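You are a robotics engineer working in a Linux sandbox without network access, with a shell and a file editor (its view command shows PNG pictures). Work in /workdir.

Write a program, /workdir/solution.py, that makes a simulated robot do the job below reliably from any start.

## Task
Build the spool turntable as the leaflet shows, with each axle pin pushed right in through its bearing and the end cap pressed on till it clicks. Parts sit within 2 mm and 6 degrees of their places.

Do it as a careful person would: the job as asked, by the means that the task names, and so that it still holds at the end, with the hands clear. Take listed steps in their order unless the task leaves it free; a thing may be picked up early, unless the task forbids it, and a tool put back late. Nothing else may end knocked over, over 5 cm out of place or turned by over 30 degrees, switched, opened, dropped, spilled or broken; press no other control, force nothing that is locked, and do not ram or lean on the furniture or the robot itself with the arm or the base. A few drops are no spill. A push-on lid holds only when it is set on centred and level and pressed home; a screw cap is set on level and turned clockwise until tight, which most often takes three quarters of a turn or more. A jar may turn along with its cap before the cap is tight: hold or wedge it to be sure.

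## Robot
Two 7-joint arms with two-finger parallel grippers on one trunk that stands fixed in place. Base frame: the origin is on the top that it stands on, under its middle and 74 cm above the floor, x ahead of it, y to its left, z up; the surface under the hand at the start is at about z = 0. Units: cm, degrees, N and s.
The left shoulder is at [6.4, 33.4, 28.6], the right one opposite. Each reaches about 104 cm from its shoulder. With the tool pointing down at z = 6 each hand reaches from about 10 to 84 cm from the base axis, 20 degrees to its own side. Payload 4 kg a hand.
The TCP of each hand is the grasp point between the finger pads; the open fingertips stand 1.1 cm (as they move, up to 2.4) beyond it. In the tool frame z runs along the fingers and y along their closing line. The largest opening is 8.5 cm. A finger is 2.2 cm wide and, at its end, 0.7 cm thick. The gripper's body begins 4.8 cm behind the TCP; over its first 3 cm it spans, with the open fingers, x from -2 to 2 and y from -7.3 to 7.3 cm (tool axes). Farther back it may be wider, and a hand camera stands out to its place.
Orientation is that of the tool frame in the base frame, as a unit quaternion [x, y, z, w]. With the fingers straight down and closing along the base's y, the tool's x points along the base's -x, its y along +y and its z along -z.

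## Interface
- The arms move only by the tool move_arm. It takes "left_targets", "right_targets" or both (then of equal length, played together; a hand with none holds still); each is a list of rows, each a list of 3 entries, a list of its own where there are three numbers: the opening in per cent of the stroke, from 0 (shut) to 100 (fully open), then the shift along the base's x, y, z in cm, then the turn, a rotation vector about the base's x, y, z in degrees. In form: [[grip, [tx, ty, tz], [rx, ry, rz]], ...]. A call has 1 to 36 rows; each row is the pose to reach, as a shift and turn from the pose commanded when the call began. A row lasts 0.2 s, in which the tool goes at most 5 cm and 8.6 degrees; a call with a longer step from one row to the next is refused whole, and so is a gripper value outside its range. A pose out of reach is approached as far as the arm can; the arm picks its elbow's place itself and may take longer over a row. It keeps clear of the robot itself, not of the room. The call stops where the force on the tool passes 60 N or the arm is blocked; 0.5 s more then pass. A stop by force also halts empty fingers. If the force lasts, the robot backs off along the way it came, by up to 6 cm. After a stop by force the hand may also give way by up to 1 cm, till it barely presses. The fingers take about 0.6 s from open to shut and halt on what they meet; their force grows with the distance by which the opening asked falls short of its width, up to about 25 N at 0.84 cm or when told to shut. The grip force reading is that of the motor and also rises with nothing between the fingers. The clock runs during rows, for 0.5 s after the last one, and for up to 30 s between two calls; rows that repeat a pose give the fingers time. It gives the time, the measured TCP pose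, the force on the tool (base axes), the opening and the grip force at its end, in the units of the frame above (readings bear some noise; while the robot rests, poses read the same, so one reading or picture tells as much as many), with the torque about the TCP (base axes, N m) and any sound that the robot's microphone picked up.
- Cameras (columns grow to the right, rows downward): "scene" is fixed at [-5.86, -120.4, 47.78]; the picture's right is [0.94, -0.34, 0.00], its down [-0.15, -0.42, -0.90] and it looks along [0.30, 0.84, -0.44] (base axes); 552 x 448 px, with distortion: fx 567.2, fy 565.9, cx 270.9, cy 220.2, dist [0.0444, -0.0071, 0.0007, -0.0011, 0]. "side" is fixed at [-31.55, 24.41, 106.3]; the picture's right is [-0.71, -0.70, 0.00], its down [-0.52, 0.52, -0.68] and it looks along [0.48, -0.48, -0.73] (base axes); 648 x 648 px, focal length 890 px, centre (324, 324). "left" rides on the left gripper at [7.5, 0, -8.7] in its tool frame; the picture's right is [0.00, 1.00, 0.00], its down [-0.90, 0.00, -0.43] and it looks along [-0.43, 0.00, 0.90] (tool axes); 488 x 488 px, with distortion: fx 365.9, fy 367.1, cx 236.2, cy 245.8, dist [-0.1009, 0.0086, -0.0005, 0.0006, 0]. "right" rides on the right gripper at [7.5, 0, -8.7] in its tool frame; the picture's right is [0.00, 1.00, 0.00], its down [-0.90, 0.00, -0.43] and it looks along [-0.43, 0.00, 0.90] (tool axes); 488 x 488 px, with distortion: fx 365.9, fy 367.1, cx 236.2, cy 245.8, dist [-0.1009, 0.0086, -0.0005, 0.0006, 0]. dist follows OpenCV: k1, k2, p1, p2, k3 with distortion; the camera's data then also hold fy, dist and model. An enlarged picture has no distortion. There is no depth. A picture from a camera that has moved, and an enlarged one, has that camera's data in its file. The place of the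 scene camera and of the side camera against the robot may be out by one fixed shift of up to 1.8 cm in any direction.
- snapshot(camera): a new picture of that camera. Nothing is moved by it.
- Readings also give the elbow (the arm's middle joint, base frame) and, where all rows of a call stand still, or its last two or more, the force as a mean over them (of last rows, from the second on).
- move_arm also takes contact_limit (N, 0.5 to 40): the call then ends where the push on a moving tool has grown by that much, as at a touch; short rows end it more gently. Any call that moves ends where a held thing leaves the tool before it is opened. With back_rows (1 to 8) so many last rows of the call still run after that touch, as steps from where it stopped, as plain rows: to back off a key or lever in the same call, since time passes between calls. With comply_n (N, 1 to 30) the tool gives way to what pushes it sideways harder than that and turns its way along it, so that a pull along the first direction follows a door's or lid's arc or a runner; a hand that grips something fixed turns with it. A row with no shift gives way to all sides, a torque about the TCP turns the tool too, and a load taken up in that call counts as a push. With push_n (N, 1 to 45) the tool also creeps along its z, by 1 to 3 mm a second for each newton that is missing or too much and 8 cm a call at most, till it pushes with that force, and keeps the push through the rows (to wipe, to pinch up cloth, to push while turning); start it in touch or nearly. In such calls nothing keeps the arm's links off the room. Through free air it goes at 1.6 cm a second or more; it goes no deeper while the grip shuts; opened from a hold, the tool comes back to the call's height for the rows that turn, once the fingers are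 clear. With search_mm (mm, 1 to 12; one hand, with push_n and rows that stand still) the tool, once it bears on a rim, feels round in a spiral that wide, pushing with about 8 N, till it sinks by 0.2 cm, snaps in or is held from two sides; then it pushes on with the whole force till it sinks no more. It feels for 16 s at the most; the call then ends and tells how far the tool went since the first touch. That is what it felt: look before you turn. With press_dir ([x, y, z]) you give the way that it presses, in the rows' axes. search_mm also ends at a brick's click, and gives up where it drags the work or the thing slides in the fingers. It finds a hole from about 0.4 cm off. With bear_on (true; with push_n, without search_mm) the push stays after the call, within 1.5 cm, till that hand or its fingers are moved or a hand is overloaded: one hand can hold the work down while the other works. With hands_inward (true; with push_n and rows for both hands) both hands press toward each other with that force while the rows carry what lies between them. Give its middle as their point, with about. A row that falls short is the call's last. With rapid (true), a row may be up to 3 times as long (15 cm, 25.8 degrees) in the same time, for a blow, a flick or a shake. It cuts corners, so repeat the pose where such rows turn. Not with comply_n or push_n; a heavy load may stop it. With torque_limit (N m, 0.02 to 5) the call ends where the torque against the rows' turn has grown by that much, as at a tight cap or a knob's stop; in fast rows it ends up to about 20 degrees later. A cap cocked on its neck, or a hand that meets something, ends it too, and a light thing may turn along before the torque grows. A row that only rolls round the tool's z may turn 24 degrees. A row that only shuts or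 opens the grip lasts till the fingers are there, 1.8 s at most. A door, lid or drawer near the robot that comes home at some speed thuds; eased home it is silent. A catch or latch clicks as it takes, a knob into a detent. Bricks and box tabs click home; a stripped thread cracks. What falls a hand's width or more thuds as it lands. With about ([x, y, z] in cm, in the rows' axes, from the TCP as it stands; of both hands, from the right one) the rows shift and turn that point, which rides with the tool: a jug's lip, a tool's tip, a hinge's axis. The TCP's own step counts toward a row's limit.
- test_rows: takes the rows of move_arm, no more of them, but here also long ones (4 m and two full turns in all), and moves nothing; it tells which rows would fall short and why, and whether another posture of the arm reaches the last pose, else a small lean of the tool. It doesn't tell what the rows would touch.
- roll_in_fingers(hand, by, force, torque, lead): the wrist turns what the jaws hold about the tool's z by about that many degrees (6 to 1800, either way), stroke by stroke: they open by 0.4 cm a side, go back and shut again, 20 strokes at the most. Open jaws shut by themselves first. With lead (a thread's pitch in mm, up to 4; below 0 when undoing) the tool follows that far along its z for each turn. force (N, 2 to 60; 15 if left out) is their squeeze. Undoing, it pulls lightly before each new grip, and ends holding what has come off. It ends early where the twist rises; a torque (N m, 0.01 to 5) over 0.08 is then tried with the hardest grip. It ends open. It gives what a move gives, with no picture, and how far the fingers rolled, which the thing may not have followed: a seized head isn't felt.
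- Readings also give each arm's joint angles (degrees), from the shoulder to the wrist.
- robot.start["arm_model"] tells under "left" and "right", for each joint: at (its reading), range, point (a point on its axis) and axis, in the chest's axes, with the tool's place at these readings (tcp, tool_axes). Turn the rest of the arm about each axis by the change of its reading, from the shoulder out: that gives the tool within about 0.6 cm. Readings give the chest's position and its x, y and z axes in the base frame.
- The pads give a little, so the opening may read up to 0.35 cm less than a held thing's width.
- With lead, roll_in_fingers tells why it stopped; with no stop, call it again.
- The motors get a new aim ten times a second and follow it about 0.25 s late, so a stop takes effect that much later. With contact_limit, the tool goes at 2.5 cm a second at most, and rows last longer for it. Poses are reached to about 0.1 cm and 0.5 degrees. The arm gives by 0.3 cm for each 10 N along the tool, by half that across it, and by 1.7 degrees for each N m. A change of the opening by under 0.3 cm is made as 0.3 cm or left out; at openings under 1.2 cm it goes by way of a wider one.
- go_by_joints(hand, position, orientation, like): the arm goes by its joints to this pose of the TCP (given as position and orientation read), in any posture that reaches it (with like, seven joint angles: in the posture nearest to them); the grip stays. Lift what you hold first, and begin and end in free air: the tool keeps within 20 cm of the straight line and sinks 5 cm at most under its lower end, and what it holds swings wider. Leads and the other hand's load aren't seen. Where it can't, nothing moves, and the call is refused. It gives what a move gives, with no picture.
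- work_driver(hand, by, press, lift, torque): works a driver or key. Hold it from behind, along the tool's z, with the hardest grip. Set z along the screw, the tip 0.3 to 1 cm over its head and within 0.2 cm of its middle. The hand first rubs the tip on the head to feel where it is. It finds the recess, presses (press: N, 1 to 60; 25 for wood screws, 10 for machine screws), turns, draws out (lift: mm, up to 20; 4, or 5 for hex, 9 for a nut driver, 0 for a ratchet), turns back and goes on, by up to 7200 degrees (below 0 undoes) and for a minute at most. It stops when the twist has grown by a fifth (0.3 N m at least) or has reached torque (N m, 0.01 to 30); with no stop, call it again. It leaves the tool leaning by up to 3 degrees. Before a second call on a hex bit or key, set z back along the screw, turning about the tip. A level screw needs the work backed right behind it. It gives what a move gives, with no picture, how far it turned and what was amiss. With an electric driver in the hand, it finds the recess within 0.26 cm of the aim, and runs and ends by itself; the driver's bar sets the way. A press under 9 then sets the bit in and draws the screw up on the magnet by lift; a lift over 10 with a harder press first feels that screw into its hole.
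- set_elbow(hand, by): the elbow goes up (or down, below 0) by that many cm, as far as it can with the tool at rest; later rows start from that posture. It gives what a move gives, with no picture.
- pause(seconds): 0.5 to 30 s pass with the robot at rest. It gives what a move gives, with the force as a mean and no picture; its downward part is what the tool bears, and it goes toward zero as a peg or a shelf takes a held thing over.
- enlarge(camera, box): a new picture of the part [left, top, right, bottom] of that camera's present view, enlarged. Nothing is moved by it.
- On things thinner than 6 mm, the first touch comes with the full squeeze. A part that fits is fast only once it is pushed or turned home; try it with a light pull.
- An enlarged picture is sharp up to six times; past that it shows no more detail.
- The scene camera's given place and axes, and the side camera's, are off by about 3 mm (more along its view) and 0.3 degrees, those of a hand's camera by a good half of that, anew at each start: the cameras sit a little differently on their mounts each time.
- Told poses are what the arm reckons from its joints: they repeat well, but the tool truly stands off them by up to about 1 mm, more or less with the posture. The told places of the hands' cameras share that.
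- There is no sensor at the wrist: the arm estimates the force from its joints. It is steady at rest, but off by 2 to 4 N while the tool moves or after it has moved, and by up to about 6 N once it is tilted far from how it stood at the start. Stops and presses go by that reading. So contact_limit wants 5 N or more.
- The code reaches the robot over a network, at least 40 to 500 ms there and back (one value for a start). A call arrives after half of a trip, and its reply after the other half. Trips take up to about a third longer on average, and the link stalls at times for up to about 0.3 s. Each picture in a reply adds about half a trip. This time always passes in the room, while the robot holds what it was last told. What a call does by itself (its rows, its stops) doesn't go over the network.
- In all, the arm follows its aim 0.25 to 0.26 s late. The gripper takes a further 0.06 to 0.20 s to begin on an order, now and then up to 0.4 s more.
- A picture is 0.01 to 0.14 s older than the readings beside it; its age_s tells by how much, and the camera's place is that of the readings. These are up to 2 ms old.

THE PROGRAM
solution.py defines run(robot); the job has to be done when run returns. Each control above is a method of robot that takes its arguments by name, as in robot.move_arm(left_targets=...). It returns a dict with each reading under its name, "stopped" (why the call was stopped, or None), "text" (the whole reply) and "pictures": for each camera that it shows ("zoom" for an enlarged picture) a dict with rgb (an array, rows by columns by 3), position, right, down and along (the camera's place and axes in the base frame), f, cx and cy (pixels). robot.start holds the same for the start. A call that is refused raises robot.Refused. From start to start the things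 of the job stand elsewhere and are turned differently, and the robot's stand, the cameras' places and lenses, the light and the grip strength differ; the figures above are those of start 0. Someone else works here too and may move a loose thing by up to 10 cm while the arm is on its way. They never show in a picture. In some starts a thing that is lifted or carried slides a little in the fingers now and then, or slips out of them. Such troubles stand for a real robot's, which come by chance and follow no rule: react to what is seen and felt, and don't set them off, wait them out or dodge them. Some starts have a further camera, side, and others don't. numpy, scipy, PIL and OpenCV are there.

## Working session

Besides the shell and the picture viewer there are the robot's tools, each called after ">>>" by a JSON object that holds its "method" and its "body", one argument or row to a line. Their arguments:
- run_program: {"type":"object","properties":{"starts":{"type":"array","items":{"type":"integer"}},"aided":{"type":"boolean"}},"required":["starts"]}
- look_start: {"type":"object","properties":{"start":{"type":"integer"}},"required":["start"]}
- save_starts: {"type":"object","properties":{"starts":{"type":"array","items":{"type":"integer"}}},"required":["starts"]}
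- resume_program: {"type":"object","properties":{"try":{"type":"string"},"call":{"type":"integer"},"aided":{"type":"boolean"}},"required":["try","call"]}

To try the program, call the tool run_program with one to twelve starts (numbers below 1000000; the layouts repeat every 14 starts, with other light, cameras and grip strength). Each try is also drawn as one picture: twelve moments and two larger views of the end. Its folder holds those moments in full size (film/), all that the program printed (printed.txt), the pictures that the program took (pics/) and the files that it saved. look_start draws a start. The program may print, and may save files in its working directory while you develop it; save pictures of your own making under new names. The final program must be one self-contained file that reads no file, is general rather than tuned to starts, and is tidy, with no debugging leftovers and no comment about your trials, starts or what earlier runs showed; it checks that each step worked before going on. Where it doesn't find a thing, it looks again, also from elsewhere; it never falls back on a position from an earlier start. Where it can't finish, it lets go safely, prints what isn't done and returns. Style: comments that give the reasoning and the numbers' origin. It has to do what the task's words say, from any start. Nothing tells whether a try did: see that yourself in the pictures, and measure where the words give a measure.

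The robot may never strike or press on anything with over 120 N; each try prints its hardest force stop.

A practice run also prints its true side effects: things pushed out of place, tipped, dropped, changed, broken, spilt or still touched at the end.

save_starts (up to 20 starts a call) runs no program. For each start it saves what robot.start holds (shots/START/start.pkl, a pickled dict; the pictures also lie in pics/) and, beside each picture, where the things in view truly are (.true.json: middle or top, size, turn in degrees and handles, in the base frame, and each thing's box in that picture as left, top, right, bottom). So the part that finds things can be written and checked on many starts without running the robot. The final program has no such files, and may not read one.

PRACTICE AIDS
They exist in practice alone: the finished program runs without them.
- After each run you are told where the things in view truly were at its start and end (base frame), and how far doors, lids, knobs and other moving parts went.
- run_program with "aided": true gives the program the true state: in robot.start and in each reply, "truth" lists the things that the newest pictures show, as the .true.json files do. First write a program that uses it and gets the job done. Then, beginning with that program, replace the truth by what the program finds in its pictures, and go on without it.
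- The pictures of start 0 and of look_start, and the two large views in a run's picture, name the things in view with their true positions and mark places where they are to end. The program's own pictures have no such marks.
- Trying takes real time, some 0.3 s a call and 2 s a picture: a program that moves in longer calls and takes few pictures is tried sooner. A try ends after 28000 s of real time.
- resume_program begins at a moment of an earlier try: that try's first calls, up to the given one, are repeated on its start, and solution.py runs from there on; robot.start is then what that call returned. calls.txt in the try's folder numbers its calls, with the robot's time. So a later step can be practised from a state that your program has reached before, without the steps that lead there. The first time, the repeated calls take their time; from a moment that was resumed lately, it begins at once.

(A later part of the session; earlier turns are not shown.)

```bash
cd /workdir && cat src/6_plan.py
```

```text
# ----------------------------------------------------------------------------------------------
# Planning: which hand takes a part how, and along which way it travels.
# ----------------------------------------------------------------------------------------------

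class Part:
    def __init__(self, kind, frame=None):
        self.kind, self.seat, self.local = kind, None, frame
        self.found = frame is not None           # if not, the pose is where it was last seen
        self.checked = False                     # seen in its seat since it was last disturbed
        self.pressed = False                     # felt or heard to be home
        self.shoves = 0

    @property
    def pose(self):
        """A part in a seat goes wherever the base goes."""
        return self.seat.origin @ self.local if self.seat else self.local

    @pose.setter
    def pose(self, frame):
        self.local = inverse(self.seat.origin) @ frame if self.seat else frame

    def set_seat(self, seat):
        frame, self.seat = self.pose, seat
        self.pose, self.checked, self.pressed = frame, False, False

    def bodies(self):
        return [(solid, self.pose) for solid in SHAPES[self.kind] if solid.faces is not None and self.found]


class Seat:
    """Where a part belongs, and the `way_out` from there to where it is just free of its neighbours.
    Both are given in the frame of `holder`, the turntable base, or with none in the robot's frame."""

    def __init__(self, kind, name, frame, way_out, holder=None):
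        self.kind, self.name, self.holder = kind, name, holder
        self.local, self.local_way_out = frame, np.array(way_out, float)

    @property
    def origin(self):
        return self.holder.pose if self.holder else pose()

    @property
    def pose(self):
        return self.origin @ self.local

    @property
    def way_out(self):
        return self.origin[:3, :3] @ self.local_way_out


def misfit(part, seat):
    """How far a part is from a seat: along its way out, across that (cm), and in angle."""
    offset, way = place_of(part.pose) - place_of(seat.pose), unit(seat.way_out)
    angle = angle_between(part.pose[:3, 2], seat.pose[:3, 2])
    return offset @ way, norm(np.cross(offset, way)), min(angle, 180 - angle) if part.kind == 'bearing' else angle


def is_in(part, seat):
    """The task's 2 mm and 6 degrees, plus the error of measuring. A pin holds once its tip is in the bearing."""
    along, across, angle = misfit(part, seat)
    return -0.4 < along < (1.2 if part.kind == 'pin' else 0.3) and across < 0.3 and angle < 10


def leaflet_steps(base):
    """The leaflet's steps 2 to 6, each a list of seats. Each way out ends 4 mm clear."""
    def at_fork(fork, radius):
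        # z points to the post, and a flat of the pin's hexagon head lies on top, as the leaflet draws it.
        return pose(rotation=turn(Z, 120 * fork)) @ pose([radius, 0, AXLE_HEIGHT], np.array([Y, -Z, -X]).T)

    def on_post(kind, name, height, underside):
        return [Seat(kind, name, pose(height * Z), (POST_TOP + 0.4 + underside - height) * Z, base)]

    return [[Seat('bearing', f'bearing {k + 1} in its fork', at_fork(k, FORK_RADIUS), 2.3 * Z, base) for k in range(3)],
            [Seat('pin', f'axle pin {k + 1}', at_fork(k, FORK_OUTSIDE), (PIN_SHANK + 0.4) * heading(120 * k), base)
             for k in range(3)],
            on_post('bearing', 'the bearing on the post', SHOULDER_TOP + 0.35, 0.35),
            on_post('platter', 'the platter', AXLE_HEIGHT + 1.1, 0.0),
            on_post('cap', 'the end cap', 5.9, CAP_HEIGHT / 2)]


class Room:
    """All that a hand has to keep clear of."""

    def __init__(self, arms):
        self.robot = [(solid, pose()) for solid in TRUNK] + [(COLUMN, pose(arm.shoulder * [1, 1, 0])) for arm in arms]
        self.guards = [(COLUMN_GUARD, frame) for _, frame in self.robot[len(TRUNK):]]
        self.rack, self.parts = [], []
        self.heights = np.full(GRID.shape[:2], 28.0)       # until the table has been seen
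        self.table = np.zeros(GRID.shape[:2], bool)

    def bodies(self, without=()):
        return self.rack + [body for part in self.parts if part not in without for body in part.bodies()]

    def clearance(self, without=()):
        """For each cell of the table, the distance to the nearest thing."""
        standing = [self.robot[0], *self.robot[len(TRUNK):], *self.bodies(without)]
        return ndimage.distance_transform_edt(self.table & (self.heights == 0) & ~footprints(standing)) * CELL

    def is_clear(self, tools, width, margin, without=(), load=None):
        """Whether a hand at these poses keeps that margin. It grows behind the fingertips, where an
        error of angle counts for more. `load` gives the points of a held part in the tool frame."""
        local = hand_points(round(min(width, OPEN), 1))
        if load is not None:
            local = np.vstack([local, load])
        tools = np.asarray(tools)
        points = (local @ tools[:, :3, :3].transpose(0, 2, 1) + tools[:, None, :3, 3]).reshape(-1, 3)
        margins = (margin + np.zeros(len(tools)))[:, None] + 0.05 * np.clip(-local[:, 2], 0, 14)
        return self.is_free(points, margins.ravel(), without, self.guards)

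    def is_free(self, points, margins, without=(), guards=()):
        if (points[:, 2] - margins < self.heights[cell_of(points)]).any() or (points[:, 0] + margins > WALL).any():
            return False
        low, high = points.min(0) - margins.max(), points.max(0) + margins.max()
        for solid, frame in chain(guards, self.robot, self.bodies(without)):
            corners = apply(frame, solid.corners)
            if (corners.max(0) > low).all() and (corners.min(0) < high).all():
                near = ((points > corners.min(0) - margins[:, None]) & (points < corners.max(0) + margins[:, None])).all(1)
                if (solid.distance(apply(inverse(frame), points[near])) < margins[near]).any():
                    return False
        return True


# For each kind: the width in the fingers, where along its axis it is held, and how far below that
# point the pads may reach, best first (what is there above rack, disc or table, less about 1.5 mm).
GRIPS = {'bearing': (2.2, 0.0, (0.9, 0.55, 0.24, 0.12)), 'pin': (1.6, 0.0, (0.55, 0.45)), 'cap': (2.2, 0.0, (0.55, 0.9)),
         'platter': (5.2, 1.3, (0.7,)), 'base': (0.8, 5.0, (1.1,))}
SPARE = 1.2          # how much wider than the part the fingers open
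BACK_OFF = 5.0       # from this far behind a grasp the part is in view past the fingertips
MOST_LEAN = 57.0
TRAVEL_HEIGHT = 10.0          # fingers and load then pass over the post, wherever someone has put the base
BASE_LIFT = 0.7               # the base is carried just over the rack's plate
PARK_DISTANCE, PARK_HEIGHT = 39.0, 33.0          # clear of the leaflets, with the arm at ease
SPINS = np.array([pose(rotation=turn(Z, angle)) for angle in np.arange(0, 360, 7.5)])
TILTS = np.array([pose(rotation=turn(Y, angle)) for angle in np.arange(0, 360, 7.5)])
FLIP = pose(rotation=turn(X, 180))


def lean_of(tools):
    return np.degrees(np.arccos(np.clip(-tools[..., 2, 2], -1, 1)))


def backed_off(tools, distance=BACK_OFF):
    return tools @ pose(-distance * Z)


def raised(tools, shift):
    return pose(shift) @ tools


def awkwardness(arm, tools, *passing):
    """The cost of working at these poses, which is infinite if they or those passed on the way are out of reach."""
    lean = lean_of(tools)
    cost = np.where(lean < MOST_LEAN, (lean / 30) ** 2, np.inf) + arm.strain(tools)
    for failed in arm.shunned:
        alike = (tools[..., :3, :3] * failed[:3, :3]).sum((-2, -1)) > 1 + 2 * np.cos(np.radians(20))
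        cost += 1.5 * (alike & (norm(tools[..., :3, 3] - place_of(failed), axis=-1) < 2.5))
    return cost + sum(np.where(np.isfinite(arm.strain(other)), 0, np.inf) for other in passing)


def is_lengthwise(grasp):
    return abs(grasp[1, 2]) > 0.7


def held_width(kind, grasp):
    return PIN_HEAD + PIN_SHANK if is_lengthwise(grasp) else GRIPS[kind][0]


def grasps(part):
    """Ways to take a part, as (family, cost, tool pose). Those of a family differ by a spin about the
    part's axis. The jaws close across that axis, but a pin in a tight spot can also be taken by its ends."""
    _, along, rooms = GRIPS[part.kind]
    axis = part.pose[:3, 2]
    across = unit(np.cross(Z, axis)) if abs(axis[2]) < 0.999 else unit(np.cross(axis, X))
    down = -np.sign(axis[2]) * axis if abs(axis[2]) > 0.7 else -Z
    upright = pose(apply(part.pose, along * Z), np.array([np.cross(across, axis), across, axis]).T)
    families = [upright @ SPINS[::2 if abs(axis[2]) > 0.9 else 1] @ tilted for tilted in TILTS]
    if part.kind == 'pin':
        families += [upright @ pose((PIN_SHANK - PIN_HEAD) / 2 * Z, turn(X, side)) @ tilted[None]
                     for side in (-90, 90) for tilted in TILTS]
    for family, tools in enumerate(families):
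        # A sideways lean brings one finger low, which only the bearing's height leaves room for.
        tools = tools[(lean_of(tools) < MOST_LEAN) & (abs(tools[:, 2, 1]) < (0.4 if part.kind == 'bearing' else 0.1))]
        for tool, (rank, room), centred in product(tools, enumerate(rooms), (False, True)):
            if part.kind == 'bearing' and min(abs(axis @ tool[:3, :3] @ unit(depth * Z - CAMERA_PLACE))
                                              for depth in (1.5, 1.5 + BACK_OFF)) < 0.25:
                continue                  # the camera would see the seal edge on
            # The part lies as far as it can from the pad's lower side edge and from its tip. One that is
            # to be tipped over may have to be centred, as the other side edge will then be the lower.
            down_x, down_z = unit((down @ tool[:3, :3])[[0, 2]])
            inset = 1.1 if centred else min(1.1, room / max(2 * abs(down_x), 1e-6))
            depth = (room - inset * abs(down_x)) / max(down_z, 1e-6)
            if down_z < 0.5 or centred and (abs(down_x) < 0.5 or depth < 0.1):
                continue
            tip = fingertip(held_width(part.kind, inverse(tool) @ part.pose))
            grasp = tool @ pose([-np.sign(down_x) * (1.1 - inset), 0, depth - tip])
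            cost = 0.5 * (rank + centred)
            if family >= len(TILTS):
                cost += 0.5
            elif part.kind == 'pin' and abs(tool[:3, 2] @ axis) > 0.4:
                grasp, cost = shifted(grasp, -axis * PIN_HEAD / 2), cost + 3
            elif part.kind == 'pin':
                # The pads stay 2.5 mm behind the head's face, so that the head reaches the fork first.
                pad = apply(grasp, box((-1.1, 1.1), [0], (tip, tip - 1.7)))
                grasp = shifted(grasp, -axis * (0.25 + ((pad - place_of(part.pose)) @ axis).max()))
                # Leaning toward the tip lifts the pads' edge off the head. From the tip's side the camera sees the base.
                cost += (down_x / (0.12 if tool[:3, 2] @ axis > 0 else 0.25)) ** 2 + (0.3 if tool[:3, 0] @ axis < 0 else 0)
            yield (family, rank, centred), cost, grasp


def placings(arm, seat, grasp):
    """The part's poses that suit a seat (it may spin about its axis), the tool poses, and their cost."""
    frames = seat.pose @ SPINS
    extra = np.zeros(len(SPINS))
    if seat.kind == 'bearing':
        # Either face may lead. In a fork it may also be let go 3.5 mm early, where the pads need that.
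        frames, extra = np.vstack([frames, seat.pose @ FLIP @ SPINS]), np.tile(extra, 2)
        if abs(seat.pose[2, 2]) < 0.5:
            frames, extra = np.vstack([frames, raised(frames, 0.35 * Z)]), np.r_[extra, extra + 1.0]
    elif seat.kind == 'pin':
        extra[np.arange(len(SPINS)) % 8 != 0] = 3.5 if seat.holder else 1.0        # no flat on top
    if not seat.holder and seat.kind in ('pin', 'cap'):
        # Tipping a part over on the table takes a little fall, or the pads would touch first.
        frames, extra = np.vstack([frames, raised(frames, 0.9 * Z)]), np.r_[extra, extra + 3.0]
    tools = frames @ inverse(grasp)
    cost = extra + awkwardness(arm, tools, raised(tools, seat.way_out), raised(tools, seat.way_out + 4 * Z),
                               backed_off(tools))
    return frames, tools, cost


def clear_placings(room, arm, part, seat, grasp):
    """(cost, the part's pose) for the placings at which the hand touches nothing, the best first."""
    frames, tools, cost = placings(arm, seat, grasp)
    width = held_width(part.kind, grasp)
    if seat.holder and is_lengthwise(grasp):
        return
    for index in np.argsort(cost)[:min(20, np.isfinite(cost).sum())]:
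        tool = tools[index]
        entry = shifted(tool, seat.way_out)
        if (room.is_clear([tool, backed_off(tool, 2), backed_off(tool)], width + 0.6, 0.08, [part])
                and room.is_clear([shifted(tool, seat.way_out / 2), entry, shifted(entry, 4 * Z)], width, 0.08, [part])):
            yield cost[index], frames[index]


class Plan:
    def __init__(self, cost, arm, part, seat, grasp):
        self.cost, self.arm, self.part, self.seat = cost, arm, part, seat
        self.grasp = grasp           # the part's pose in the tool frame


def cheapest(plans):
    return min(filter(None, plans), key=lambda plan: plan.cost, default=None)


def plan_transfer(room, arms, part, seat):
    """The best way for one hand to bring a part to a seat, or None."""
    def in_hand(tool):
        return inverse(tool) @ part.pose

    ways = list(grasps(part))
    if not ways:
        return None
    tools = np.array([tool for _, _, tool in ways])
    options = []
    for arm in arms:
        at_seat = {}
        for (family, cost, tool), at_part in zip(ways, awkwardness(arm, tools, backed_off(tools), raised(tools, 7 * Z))):
            if np.isfinite(at_part):
                if family not in at_seat:
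                    at_seat[family] = placings(arm, seat, in_hand(tool))[2].min()
                options.append((cost + at_part + at_seat[family], cost + at_part, arm, family, tool))
    options = sorted((option for option in options if np.isfinite(option[0])), key=lambda option: option[0])
    best, placed = None, {}
    for least, cost, arm, family, tool in options[:500]:
        if best and least > best.cost - 0.05:
            break
        grasp = in_hand(tool)
        if placed.get((arm, family), True) and room.is_clear([tool, backed_off(tool, 2), backed_off(tool), shifted(tool, 3 * Z)],
                                                             held_width(part.kind, grasp) + SPARE, 0.06, [part]):
            if (arm, family) not in placed:
                placed[arm, family] = next(clear_placings(room, arm, part, seat, grasp), None)
            if placed[arm, family] and (not best or cost + placed[arm, family][0] < best.cost):
                best = Plan(cost + placed[arm, family][0], arm, part, seat, grasp)
    return best


def carrying(start, end, step=2.0, turn_step=15.0):
    """The base's poses on its way from one place on the table to another."""
    start, end = shifted(start, BASE_LIFT * Z), shifted(end, BASE_LIFT * Z)
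    return np.array([start] + straight(start, end, step, turn_step))


def plan_base_move(room, arms, base, frame):
    """The best way to take the base by its post, with all that is on it, to that pose; or None."""
    carried = [base] + [part for part in room.parts if part.seat]
    frames = carrying(base.pose, frame)
    load = np.vstack([apply(inverse(base.pose) @ part.pose, PART_POINTS[part.kind]) for part in carried])
    points = np.vstack([apply(passed, load) for passed in frames])
    if not room.is_free(points, np.full(len(points), 0.3), carried):
        return None
    holds = np.array([inverse(base.pose) @ tool for _, _, tool in grasps(base)])
    tools = frames @ holds[:, None]
    options = [(cost, arm, path) for arm in arms
               for cost, path in zip(awkwardness(arm, tools, backed_off(tools)).max(1), tools) if np.isfinite(cost)]
    for cost, arm, path in sorted(options, key=lambda option: option[0])[:40]:
        if room.is_clear([*path, *backed_off(path[[0, -1]])], GRIPS['base'][0] + SPARE, 0.3, carried):
            return Plan(cost, arm, base, Seat('base', 'a handier place', frame, BASE_LIFT * Z),
                        inverse(path[0]) @ frames[0])
    return None


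def routes(room, arm, goal, width):
    """Paths to a pose that keep clear of everything, the shortest first. They go up, across and down,
    and if need be by way of stops at which the hand hangs straight down and has room to spin."""
    without, load = [], None
    if arm.load:
        without, load = [arm.load], apply(arm.grasp, PART_POINTS[arm.load.kind])

    def passable(path, margin, load):
        # An arm that starts past a limit has to be let out of it.
        in_reach = np.isfinite(arm.strain(np.array(path)))[0 if np.isfinite(arm.strain(arm.tool)) else 3:].all()
        return in_reach and room.is_clear(path, width, margin, without, load)

    def climb(tool):
        """Straight up, or back along the fingers where something is overhead."""
        for direction in (Z, tool[:3, 2] / tool[2, 2]):
            path = straight(tool, shifted(tool, direction * max(TRAVEL_HEIGHT - tool[2, 3], 0)), 2.5)
            if passable(path, 0.05, None):
                return path
        return [tool]

    @lru_cache(maxsize=None)
    def leg(a, b):
        path = arm.swing(stops[a], stops[b])
        # The ends may lie close to something; the margin for the arm's lag grows away from them.
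        count = np.arange(len(path))
        from_ends = np.minimum(count + 1 if a == 0 else 3, count[::-1] if b == 1 else 3)
        return path if passable(path, np.minimum(0.06 + 0.28 * from_ends, 0.9), load) else None

    up, down = climb(arm.tool), climb(goal)
    ends = np.array([arm.coordinates(up[-1]), arm.coordinates(down[-1])])
    stops = [*ends] + [end + [0, 0, rise, 0, 0, 0] for end in ends for rise in (5, 12)]
    stops += [np.array([distance, bearing + aside, height, 0, 0, spin]) for distance, bearing, aside, height, spin in product(
        (30, PARK_DISTANCE, 50, 60), ends[:, 1], (-25, -10, 0, 10, 25), (TRAVEL_HEIGHT, 20, PARK_HEIGHT), ends[:, 5])]
    places = np.array([[*place_of(arm.tool_at(stop)), stop[5] / 20] for stop in stops])
    # Each stop counts as 8 cm of way. A load is kept low, so that it falls only a little if it slips out.
    lengths = norm(places[:, None] - places, axis=2) + 8 + (places[:, 2] if arm.load else 0)
    for _ in range(600):
        before = dijkstra(lengths, indices=0, return_predecessors=True)[1]
        order = [1]
        while order[0] > 0:
            order.insert(0, before[order[0]])
        if order[0] < 0:
            return
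        blocked = [stop for stop in order[1:-1] if not leg(stop, stop)]
        lengths[:, blocked] = 0
        if not blocked:
            legs = list(zip(order, order[1:]))
            bad = next((pair for pair in legs if not leg(*pair)), None)
            if not bad:
                # The corners are repeated, or the arm would cut them.
                yield up + up[-1:] + [tool for pair in legs for tool in leg(*pair) + leg(*pair)[-1:]] + down[-2::-1] + [goal]
            lengths[bad or max(legs, key=lambda pair: lengths[pair])] = 0


def easiest(room, arms, tools, width, without=()):
    """(arm, tool pose) for those poses that a hand can reach and back away from, the easiest first."""
    tools = np.array(tools)
    options = []
    for arm in arms:
        detour = norm(tools[:, :3, 3] - place_of(arm.tool), axis=1) / 100 + (1 - tools[:, :3, 0] @ arm.tool[:3, 0]) / 8
        costs = awkwardness(arm, tools, backed_off(tools)) + detour
        options += [(cost, arm, tool) for cost, tool in zip(costs, tools) if np.isfinite(cost)]
    for _, arm, tool in sorted(options, key=lambda option: option[0]):
        if room.is_clear([tool, backed_off(tool, 2), backed_off(tool)], width, 0.08, [*without, arm.load]):
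            yield arm, tool


def in_view(room, tool, target):
    """Whether that point lies in the open part of the hand camera's view, with 3 cm free around it."""
    eye = apply(tool, CAMERA_PLACE)
    across, down, depth = CAMERA_AXES @ (apply(inverse(tool), target) - CAMERA_PLACE)
    if not (abs(across) < 0.45 * depth and -0.45 * depth < down < 0.1 * depth):
        return False
    shares = np.linspace(0.2, 0.9, 15)
    return room.is_free(target + shares[:, None] * (eye - target), 3 * (1 - shares), room.parts)


def viewpoints(room, arms, target, distance, sights=()):
    """(arm, tool pose) from which that point can be seen from about that far, each along a new line of sight."""
    rotations = [tool_rotation(yaw, pitch) for yaw in range(0, 360, 15) for pitch in (-15, 0, 15, 30)]
    tools = [pose(target - rotation @ (CAMERA_PLACE + distance * CAMERA_AXES[2]), rotation) for rotation in rotations]
    here = [(arm, arm.tool) for arm in arms if 0.7 < norm(apply(arm.tool, CAMERA_PLACE) - target) / distance < 1.4]
    sights = list(sights)
    for source in (here, easiest(room, arms, tools, OPEN)):
        for arm, tool in source:
            sight = target - apply(tool, CAMERA_PLACE)
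            if all(angle_between(sight, other) > 25 for other in sights) and in_view(room, tool, target):
                sights.append(sight)
                yield arm, tool


def spare_places(room, arms, part, near):
    """Places on the table, 6 cm apart, with room for the fingers around a part. The first are those
    near that point where both hands work with ease, which is about 48 cm from their shoulders."""
    places = GRID[::4, ::4][room.clearance([part])[::4, ::4] > max(RADII[part.kind] + 1.5, 5.0)]
    costs = norm(places - near[:2], axis=1) / 20
    costs += sum(np.minimum(((norm(places - arm.shoulder[:2], axis=1) - 48) / 17) ** 2, 2) for arm in arms)
    while np.isfinite(costs).any():
        place = places[costs.argmin()]
        costs[norm(places - place, axis=1) < 6] = np.inf
        yield place


def resting_poses(kind, place):
    """The ways in which a part can lie on the table there; the first are those in which it is laid out."""
    def spun(height, rotation, angles):
        return [pose([*place[:2], height], turn(Z, angle) @ rotation) for angle in angles]
    on_side = np.array([Y, Z, X]).T
    if kind == 'base':
        return spun(0, np.eye(3), range(0, 120, 20))
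    if kind == 'platter':
        return spun(0, np.eye(3), [0])
    if kind == 'bearing':
        return spun(0.35, np.eye(3), [0]) + spun(1.1, on_side, range(0, 180, 30))
    if kind == 'cap':
        return spun(CAP_HEIGHT / 2, np.eye(3), [0]) + spun(1.1, on_side, range(0, 360, 45)) + spun(
            CAP_HEIGHT / 2, FLIP[:3, :3], [0])
    return [frame @ pose(0.45 * Z) for frame in spun(0.7, on_side, range(0, 360, 30))] + spun(PIN_HEAD, np.eye(3), [0, 30])
```

```bash
cd /workdir && cat src/7_scene.py
```

```text
# ----------------------------------------------------------------------------------------------
# Keeping track of the parts.
# ----------------------------------------------------------------------------------------------

# Views that together cover the table in front of the leaflets and around the arms' columns: the hand's
# bearing from its shoulder, and its spin. An idle hand is parked at its first view.
SURVEY = {'left': [(45, 30), (-40, -110), (-65, 0)],
          'right': [(-80, 0), (-120, 0), (-50, -40), (-20, -55), (20, 55), (50, 40), (70, 0)]}

# How much of a part's outline must lie on edges. Bare steel mirrors its surroundings, so it gives least.
SUPPORT = {'base': 0.7, 'bearing': 0.45, 'pin': 0.65, 'platter': 0.6, 'cap': 0.6}


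class Scene:
    """The hands, the parts and what is known of their places."""

    def __init__(self, robot):
        self.arms = [Arm(robot, name) for name in ('left', 'right')]
        self.room = Room(self.arms)
        self.base, self.platter, self.cap = Part('base'), Part('platter'), Part('cap')
        self.bearings, self.pins = [Part('bearing') for _ in range(4)], [Part('pin') for _ in range(3)]
        self.room.parts = [self.base, *self.bearings, *self.pins, self.platter, self.cap]
        self.overview, self.explained = None, []

    # ---- Getting about

    def route(self, arm, goal, *then):
        """Bring a hand to a pose from which it can go on to the others. Returns False if there is no way."""
        if norm(place_of(goal) - place_of(arm.tool)) < 0.15 and np.allclose(goal[:3, :3], arm.tool[:3, :3], atol=0.02):
            return True
        for attempt, path in enumerate(islice(routes(self.room, arm, goal, max(arm.width, arm.grip * OPEN / 100)), 4)):
            if attempt == 1:
                arm.raise_elbow()
            if arm.would_reach(path, then):
                arm.follow(path)
                return True
        arm.shunned.append([goal, *then][-1])
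        return False

    @staticmethod
    def survey_pose(arm, bearing, spin):
        return arm.tool_at([PARK_DISTANCE, bearing, PARK_HEIGHT, 0, 0, spin])

    def park(self, arm):
        if not self.route(arm, self.survey_pose(arm, *SURVEY[arm.name][0])):
            raise Setback(f'the {arm.name} hand cannot get out of the way')

    def travel(self, arm, goal, *then):
        """Like route, after the other hand has made room."""
        for other in self.arms:
            if other is not arm:
                self.park(other)
        return self.route(arm, goal, *then)

    def visits(self, target, distance, count, arms=None, sights=()):
        """Bring a hand to one viewpoint after another. A platter in the fingers blocks the view."""
        arms = [arm for arm in arms or self.arms if arm.load is not self.platter]
        ways = islice(viewpoints(self.room, arms, target, distance, sights), count + 3)
        return islice((arm for arm, tool in ways if self.travel(arm, tool)), count)

    # ---- Parts whose places are about known

    def sight(self, arm, part, guesses, spread, reach, axes=np.eye(3)):
        """Take a picture of a part and fit its shape, starting from each guess."""
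        shape = SHAPES[part.kind]
        picture = arm.look(np.vstack([apply(guess, solid.corners) for guess in guesses for solid in shape]), reach + 0.3)
        others = self.room.robot + self.room.bodies(without=[part])
        return max((fit(picture, shape, guess, spread, reach, others, axes) for guess in guesses),
                   key=lambda found: found.score)

    def locate(self, arm, part, reach):
        """Measure a part that rests within `reach` of where it was. Its height is known from what it
        rests on, to within the 1 mm by which the hand's pose may be off. Returns False if the hand
        hides too much of it to tell."""
        covered = part is self.base and self.platter.seat
        seen = self.platter if covered else part
        lean = 3.0 if part.kind == 'bearing' else 0.3
        found = self.sight(arm, seen, [seen.pose], [reach, reach, 0.06, lean, lean, 8 * reach], reach)
        if part is self.base and found.length < 20:
            return False
        if found.support < SUPPORT[seen.kind]:
            part.found = False
            raise Setback(f'the {part.kind} is not where it was')
        part.pose = shifted(part.pose, (place_of(found.pose) - place_of(seen.pose)) * [1, 1, 0]) if covered else found.pose
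        return True

    def locate_base(self, arm):
        """Measure the base with this hand, so that the errors of the arm cancel. Returns False if
        the hand had to leave its place for that."""
        if self.locate(arm, self.base, 0.8):
            return True
        if any(self.locate(arm, self.base, 0.8) for _ in self.visits(place_of(self.base.pose), 24, 2, [arm])):
            return False
        raise Setback('the base is hidden')

    def measure_load(self, arm):
        """Measure the part in the fingers. The pads centre it and keep its axis parallel to them, but it
        may slide or swivel between them."""
        part = arm.load
        guesses = [part.pose]
        if part.kind == 'pin' and not is_lengthwise(arm.grasp):
            # A pin lies on a flat, so it is taken across its corners (1.61 cm). In the fingers it may roll
            # onto its flats (1.40 cm) and sink by 2.5 mm. The opening tells how far it has rolled.
            for _ in range(5):
                if 1.44 < arm.width < 1.57:
                    arm.wait(1.0)
            was = (azimuth(arm.grasp[1]) + 30) % 60 - 30
            now = 30.0 if arm.width < 1.5 else 0.0
            rolled = part.pose @ pose(rotation=turn(Z, was - now))
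            guesses = [rolled] + [shifted(rolled, 0.25 * arm.tool[:3, 2])] * int(abs(abs(was) - now) > 15)
        if part is self.cap:
            guesses.append(part.pose @ FLIP)             # it is nearly alike at both ends
        swivelled = [pose(place_of(part.pose), turn(arm.tool[:3, 1], angle) @ guesses[0][:3, :3]) for angle in (-30, 30)]
        for reach, starts in ((0.3, guesses), (0.9, guesses + swivelled)):
            found = self.sight(arm, part, starts, [reach / 2, 0.03, reach / 2, 0.5, 20 * reach, 0.5], reach,
                               arm.tool[:3, :3])
            if found.support >= SUPPORT[part.kind]:
                part.pose, arm.grasp = found.pose, inverse(arm.tool) @ found.pose
                return
        raise Setback(f'the {part.kind} in the fingers is unclear')

    def inspect(self, part):
        """Look at a part in its seat, which leaves it little freedom except along its way out."""
        seat = part.seat
        at_hand = [arm for arm in self.arms if level_distance(place_of(arm.tool), place_of(seat.pose)) < 4 and arm.tool[2, 3] < 15]
        for arm in chain(at_hand, self.visits(place_of(seat.pose), 17, 3)):
            if self.locate(arm, self.base, 0.8):
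                guesses = [pose(place_of(seat.pose) + out * unit(seat.way_out), part.pose[:3, :3]) for out in (0, 0.5, 1)]
                found = self.sight(arm, part, guesses, [0.4, 0.06, 0.06, 3, 3, 3], 0.4, axes_along(seat.way_out))
                if found.support >= max(SUPPORT[part.kind] - 0.1, 0.5):
                    part.pose = found.pose
                    part.checked = is_in(part, seat)
                    if part.checked:
                        return
        part.set_seat(None)
        part.found = False
        raise Setback(f'the {part.kind} is not in its place')

    # ---- The first look round

    def sweep(self, offset):
        """Bring the hands to views from all over the table, with their bearings changed by `offset`."""
        for arm in self.arms:
            for bearing, spin in SURVEY[arm.name][::-1 if arm.name == 'left' else 1]:
                if not arm.load and self.travel(arm, self.survey_pose(arm, bearing + offset, spin)):
                    yield arm

    def calibrate(self, arm, pictures):
        """The camera's place on the hand, and the colour of the table in its pictures."""
        arm.mounts += [mount for mount in map(measure_mount, pictures) if mount is not None]
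        blueness = []
        for picture in pictures:
            picture.eye = apply(picture.tool, arm.mount)
            rows, columns = picture.rgb.shape[:2]
            ground = picture.on_level(np.stack(np.meshgrid(np.arange(columns), np.arange(rows)), -1), 0)
            # The robot stands on the table, and most of what lies just in front of it is bare.
            bare = (abs(ground[..., 0] - 17) < 13) & (abs(ground[..., 1]) < 45)
            blueness.append(picture.blueness()[bare & ~picture.covered_by(picture.hand + self.room.robot)])
        arm.table_blueness = np.median(np.concatenate(blueness))

    def candidates(self, view, kind):
        """Places in a top view where a part of that kind may lie."""
        ground = grown(footprints(self.room.bodies()), 0.5)
        if kind in ('base', 'platter'):
            centre = view.disc(*{'base': ('orange', BASE_RADIUS), 'platter': ('grey', PLATTER_RADIUS)}[kind], ground)
            return [] if centre is None else [centre]
        # Seen from above a pin covers 4 cm2, the cap 3 to 7, and a bearing 1.5 to 4, not all of it bright.
        colour, smallest, largest = {'pin': ('green', 1.2, 8), 'cap': ('red', 2, 10), 'bearing': ('steel', 0.4, 7)}[kind]
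        return [points.mean(0) for points in view.blobs(view.share(colour), smallest, largest, ground)]

    def identify(self, part, place):
        """Take a close look, and if need be a second from elsewhere, at whether and how the part lies on the table there."""
        for arm in self.visits(np.array([*place, 0.5]), 30, 2):
            found = self.sight(arm, part, resting_poses(part.kind, place), [0.7, 0.7, 0.1, 1, 1, 15], 0.8)
            if found.support >= SUPPORT[part.kind]:
                if part is self.base and part.pose is not None:
                    # The three forks look alike; take it that the base has turned as little as may be.
                    found.pose = max(found.pose @ SPINS[::16], key=lambda frame: frame[:3, 0] @ part.pose[:3, 0])
                part.pose, part.found = found.pose, True
                return True
        return False

    def chart(self, bodies):
        """Whatever the survey showed on the table, other than these bodies, becomes an obstacle."""
        self.explained += bodies
        # Slanted views smear a thing by up to 2 cm beyond its foot.
        self.room.table, heights = self.overview.obstacles(grown(footprints(self.explained), 2.0))
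        self.room.heights = cv2.dilate(heights, ring_kernel(0, 0.75))

    def survey(self):
        """Map the table and find the parts. A second round, from other places, adds what the first missed."""
        for arm in self.arms:
            # Nothing is known yet, so only go up, and in from the wall.
            arm.go(shifted(arm.tool, max(PARK_HEIGHT - arm.tool[2, 3], 0) * Z), 3.0)
            arm.go(self.survey_pose(arm, *arm.coordinates(arm.tool)[[1, 5]]), 3.0)
        pictures = []
        for offset in (0, 15):
            pictures += [(arm, arm.look()) for arm in self.sweep(offset)]
            for arm in self.arms:
                self.calibrate(arm, [picture for taker, picture in pictures if taker is arm])
            view = TopView()
            for arm, picture in pictures:
                view.add(picture, arm.table_blueness, self.room.robot)
            rack = view.rack()
            places = {kind: self.candidates(view, kind) for kind in ('base', 'pin', 'platter', 'cap')}
            if rack is not None and len(places['pin']) >= 3 and all(places.values()):
                break
        if rack is not None:
            self.room.rack = [(solid, rack) for solid in RACK]
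            frames = [pose([x, 0, 1.5], np.array([Y, Z, X]).T) for x in RACK_SLOTS] + [pose([RACK_PEG, 0, 1.6])]
            for bearing, frame in zip(self.bearings, frames):
                bearing.pose, bearing.found = rack @ frame, True
        self.overview = view
        self.chart(self.room.rack + self.room.robot + [
            (Solid(rings((RADII[kind], 0))), pose([*place, 0]))
            for kind in places for place in places[kind][:3 if kind == 'pin' else 1]])
        for kind in places:
            for place in places[kind]:
                missing = [part for part in self.room.parts if part.kind == kind and not part.found]
                if missing:
                    self.identify(missing[0], place)

    # ---- Parts that someone has moved, or that have fallen

    def outlooks(self, part):
        """(arm, places where the part may be) for view after view: first round its last place, then everywhere."""
        last = np.zeros(2) if part.pose is None else part.pose[:2, 3]
        nearby = [] if part.pose is None else [self.visits(np.array([*last, 0]), distance, 3) for distance in (30, 45)]
        for arm in chain(*nearby, self.sweep(0), self.sweep(15)):
            if not arm.load and arm.grip < 100:
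                arm.open_to(OPEN)
            # Hide the things that look like the part.
            rivals = [body for other in self.room.parts if other.kind in ('bearing', 'pin', 'cap') for body in other.bodies()]
            if part.kind == 'bearing':
                rivals += self.room.rack + [(POST[1], self.base.pose)] * self.base.found
            view = TopView()
            view.add(arm.look(), arm.table_blueness, self.room.robot + rivals * (part.kind not in ('base', 'platter')))
            places = [place for place in self.candidates(view, part.kind) if self.room.table[cell_of(place)]]
            yield arm, sorted(places, key=lambda place: norm(place - last))[:3]

    def landings(self, kind, eye, place):
        """Poses in which a part that is seen toward that place may lie, on the table or on what stands there."""
        ray = np.linspace(eye, [*place, 0.5], 150)
        landed = ray[:, 2] < 0.501
        for solid, frame in self.room.bodies():
            if solid.radius > HUB_RADIUS and kind != 'platter':
                landed |= solid.distance(apply(inverse(frame), ray)) < 0.5
        point = ray[landed.argmax()]
        frames = [shifted(frame, (point[2] - 0.5) * Z) for frame in resting_poses(kind, point)]
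        if kind == 'platter':           # it may lean on the base
            middle = ray[np.argmax(ray[:, 2] < 3)]
            frames += [pose(middle, turn(heading(angle), lean)) for angle in range(0, 360, 45) for lean in (12, 30)]
        return frames

    def triangulate(self, part, seats):
        """The pose of a part that may lie anywhere and anyhow. One view gives the line on which it
        lies, and a second, from another side, how far along that line."""
        for count, (arm, places) in enumerate(self.outlooks(part)):
            eye = arm.eye
            choices = [self.landings(part.kind, eye, place) for place in places]
            if count < 3 and part.pose is not None:
                choices += [[part.pose], self.landings(part.kind, eye, part.pose[:2, 3])]
                choices += [[seat.pose] for seat in seats if level_distance(place_of(seat.pose), place_of(part.pose)) < 3]
            leads = [self.sight(arm, part, guesses, [1.5, 0.6, 0.6, 12, 12, 12], 1.2 if part is self.platter else 0.7,
                                axes_along(place_of(guesses[0]) - eye)) for guesses in choices]
            leads = [lead for lead in leads if lead.support > SUPPORT[part.kind] and not any(
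                other.found and other is not part and other.kind == part.kind
                and norm(place_of(other.pose) - place_of(lead.pose)) < 1 for other in self.room.parts)]
            for lead in sorted(leads, key=lambda lead: -lead.score)[:2]:
                sight = place_of(lead.pose) - eye
                for other in self.visits(place_of(lead.pose), 22, 2, sights=[sight]):
                    found = self.sight(other, part, [lead.pose] + [lead.pose @ FLIP] * (part is self.cap),
                                       [1.0, 0.1, 0.1, 8, 8, 8], 0.7, axes_along(sight))
                    if found.support > max(SUPPORT[part.kind], 0.6):
                        lowest = apply(found.pose, PART_POINTS[part.kind])[:, 2].min()
                        return shifted(found.pose, max(-lowest, 0) * Z)
        raise Failure(f'the {part.kind} cannot be found')

    def search(self, part, seats):
        """Find a lost part, which may also have fallen into one of these seats."""
        unseen = part.pose is None
        if part is not self.base:
            part.pose, part.found = self.triangulate(part, seats), True
            part.set_seat(next((seat for seat in seats if is_in(part, seat)), None))
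        elif self.platter.seat:
            # The platter hides the base. If it is level and at its height, the base is under it.
            frame, part.found = self.triangulate(self.platter, []), True
            if abs(frame[2, 3] - self.platter.pose[2, 3]) < 0.4 and angle_between(frame[:3, 2], Z) < 4:
                part.pose = shifted(part.pose, (place_of(frame) - place_of(self.platter.pose)) * [1, 1, 0])
            else:
                self.platter.set_seat(None)
                self.platter.pose = frame
        elif any(self.identify(part, place) for _, places in self.outlooks(part) for place in places):
            for other in self.room.parts:
                other.checked = False
        else:
            raise Failure('the base cannot be found')
        if unseen:
            self.chart(part.bodies())
```

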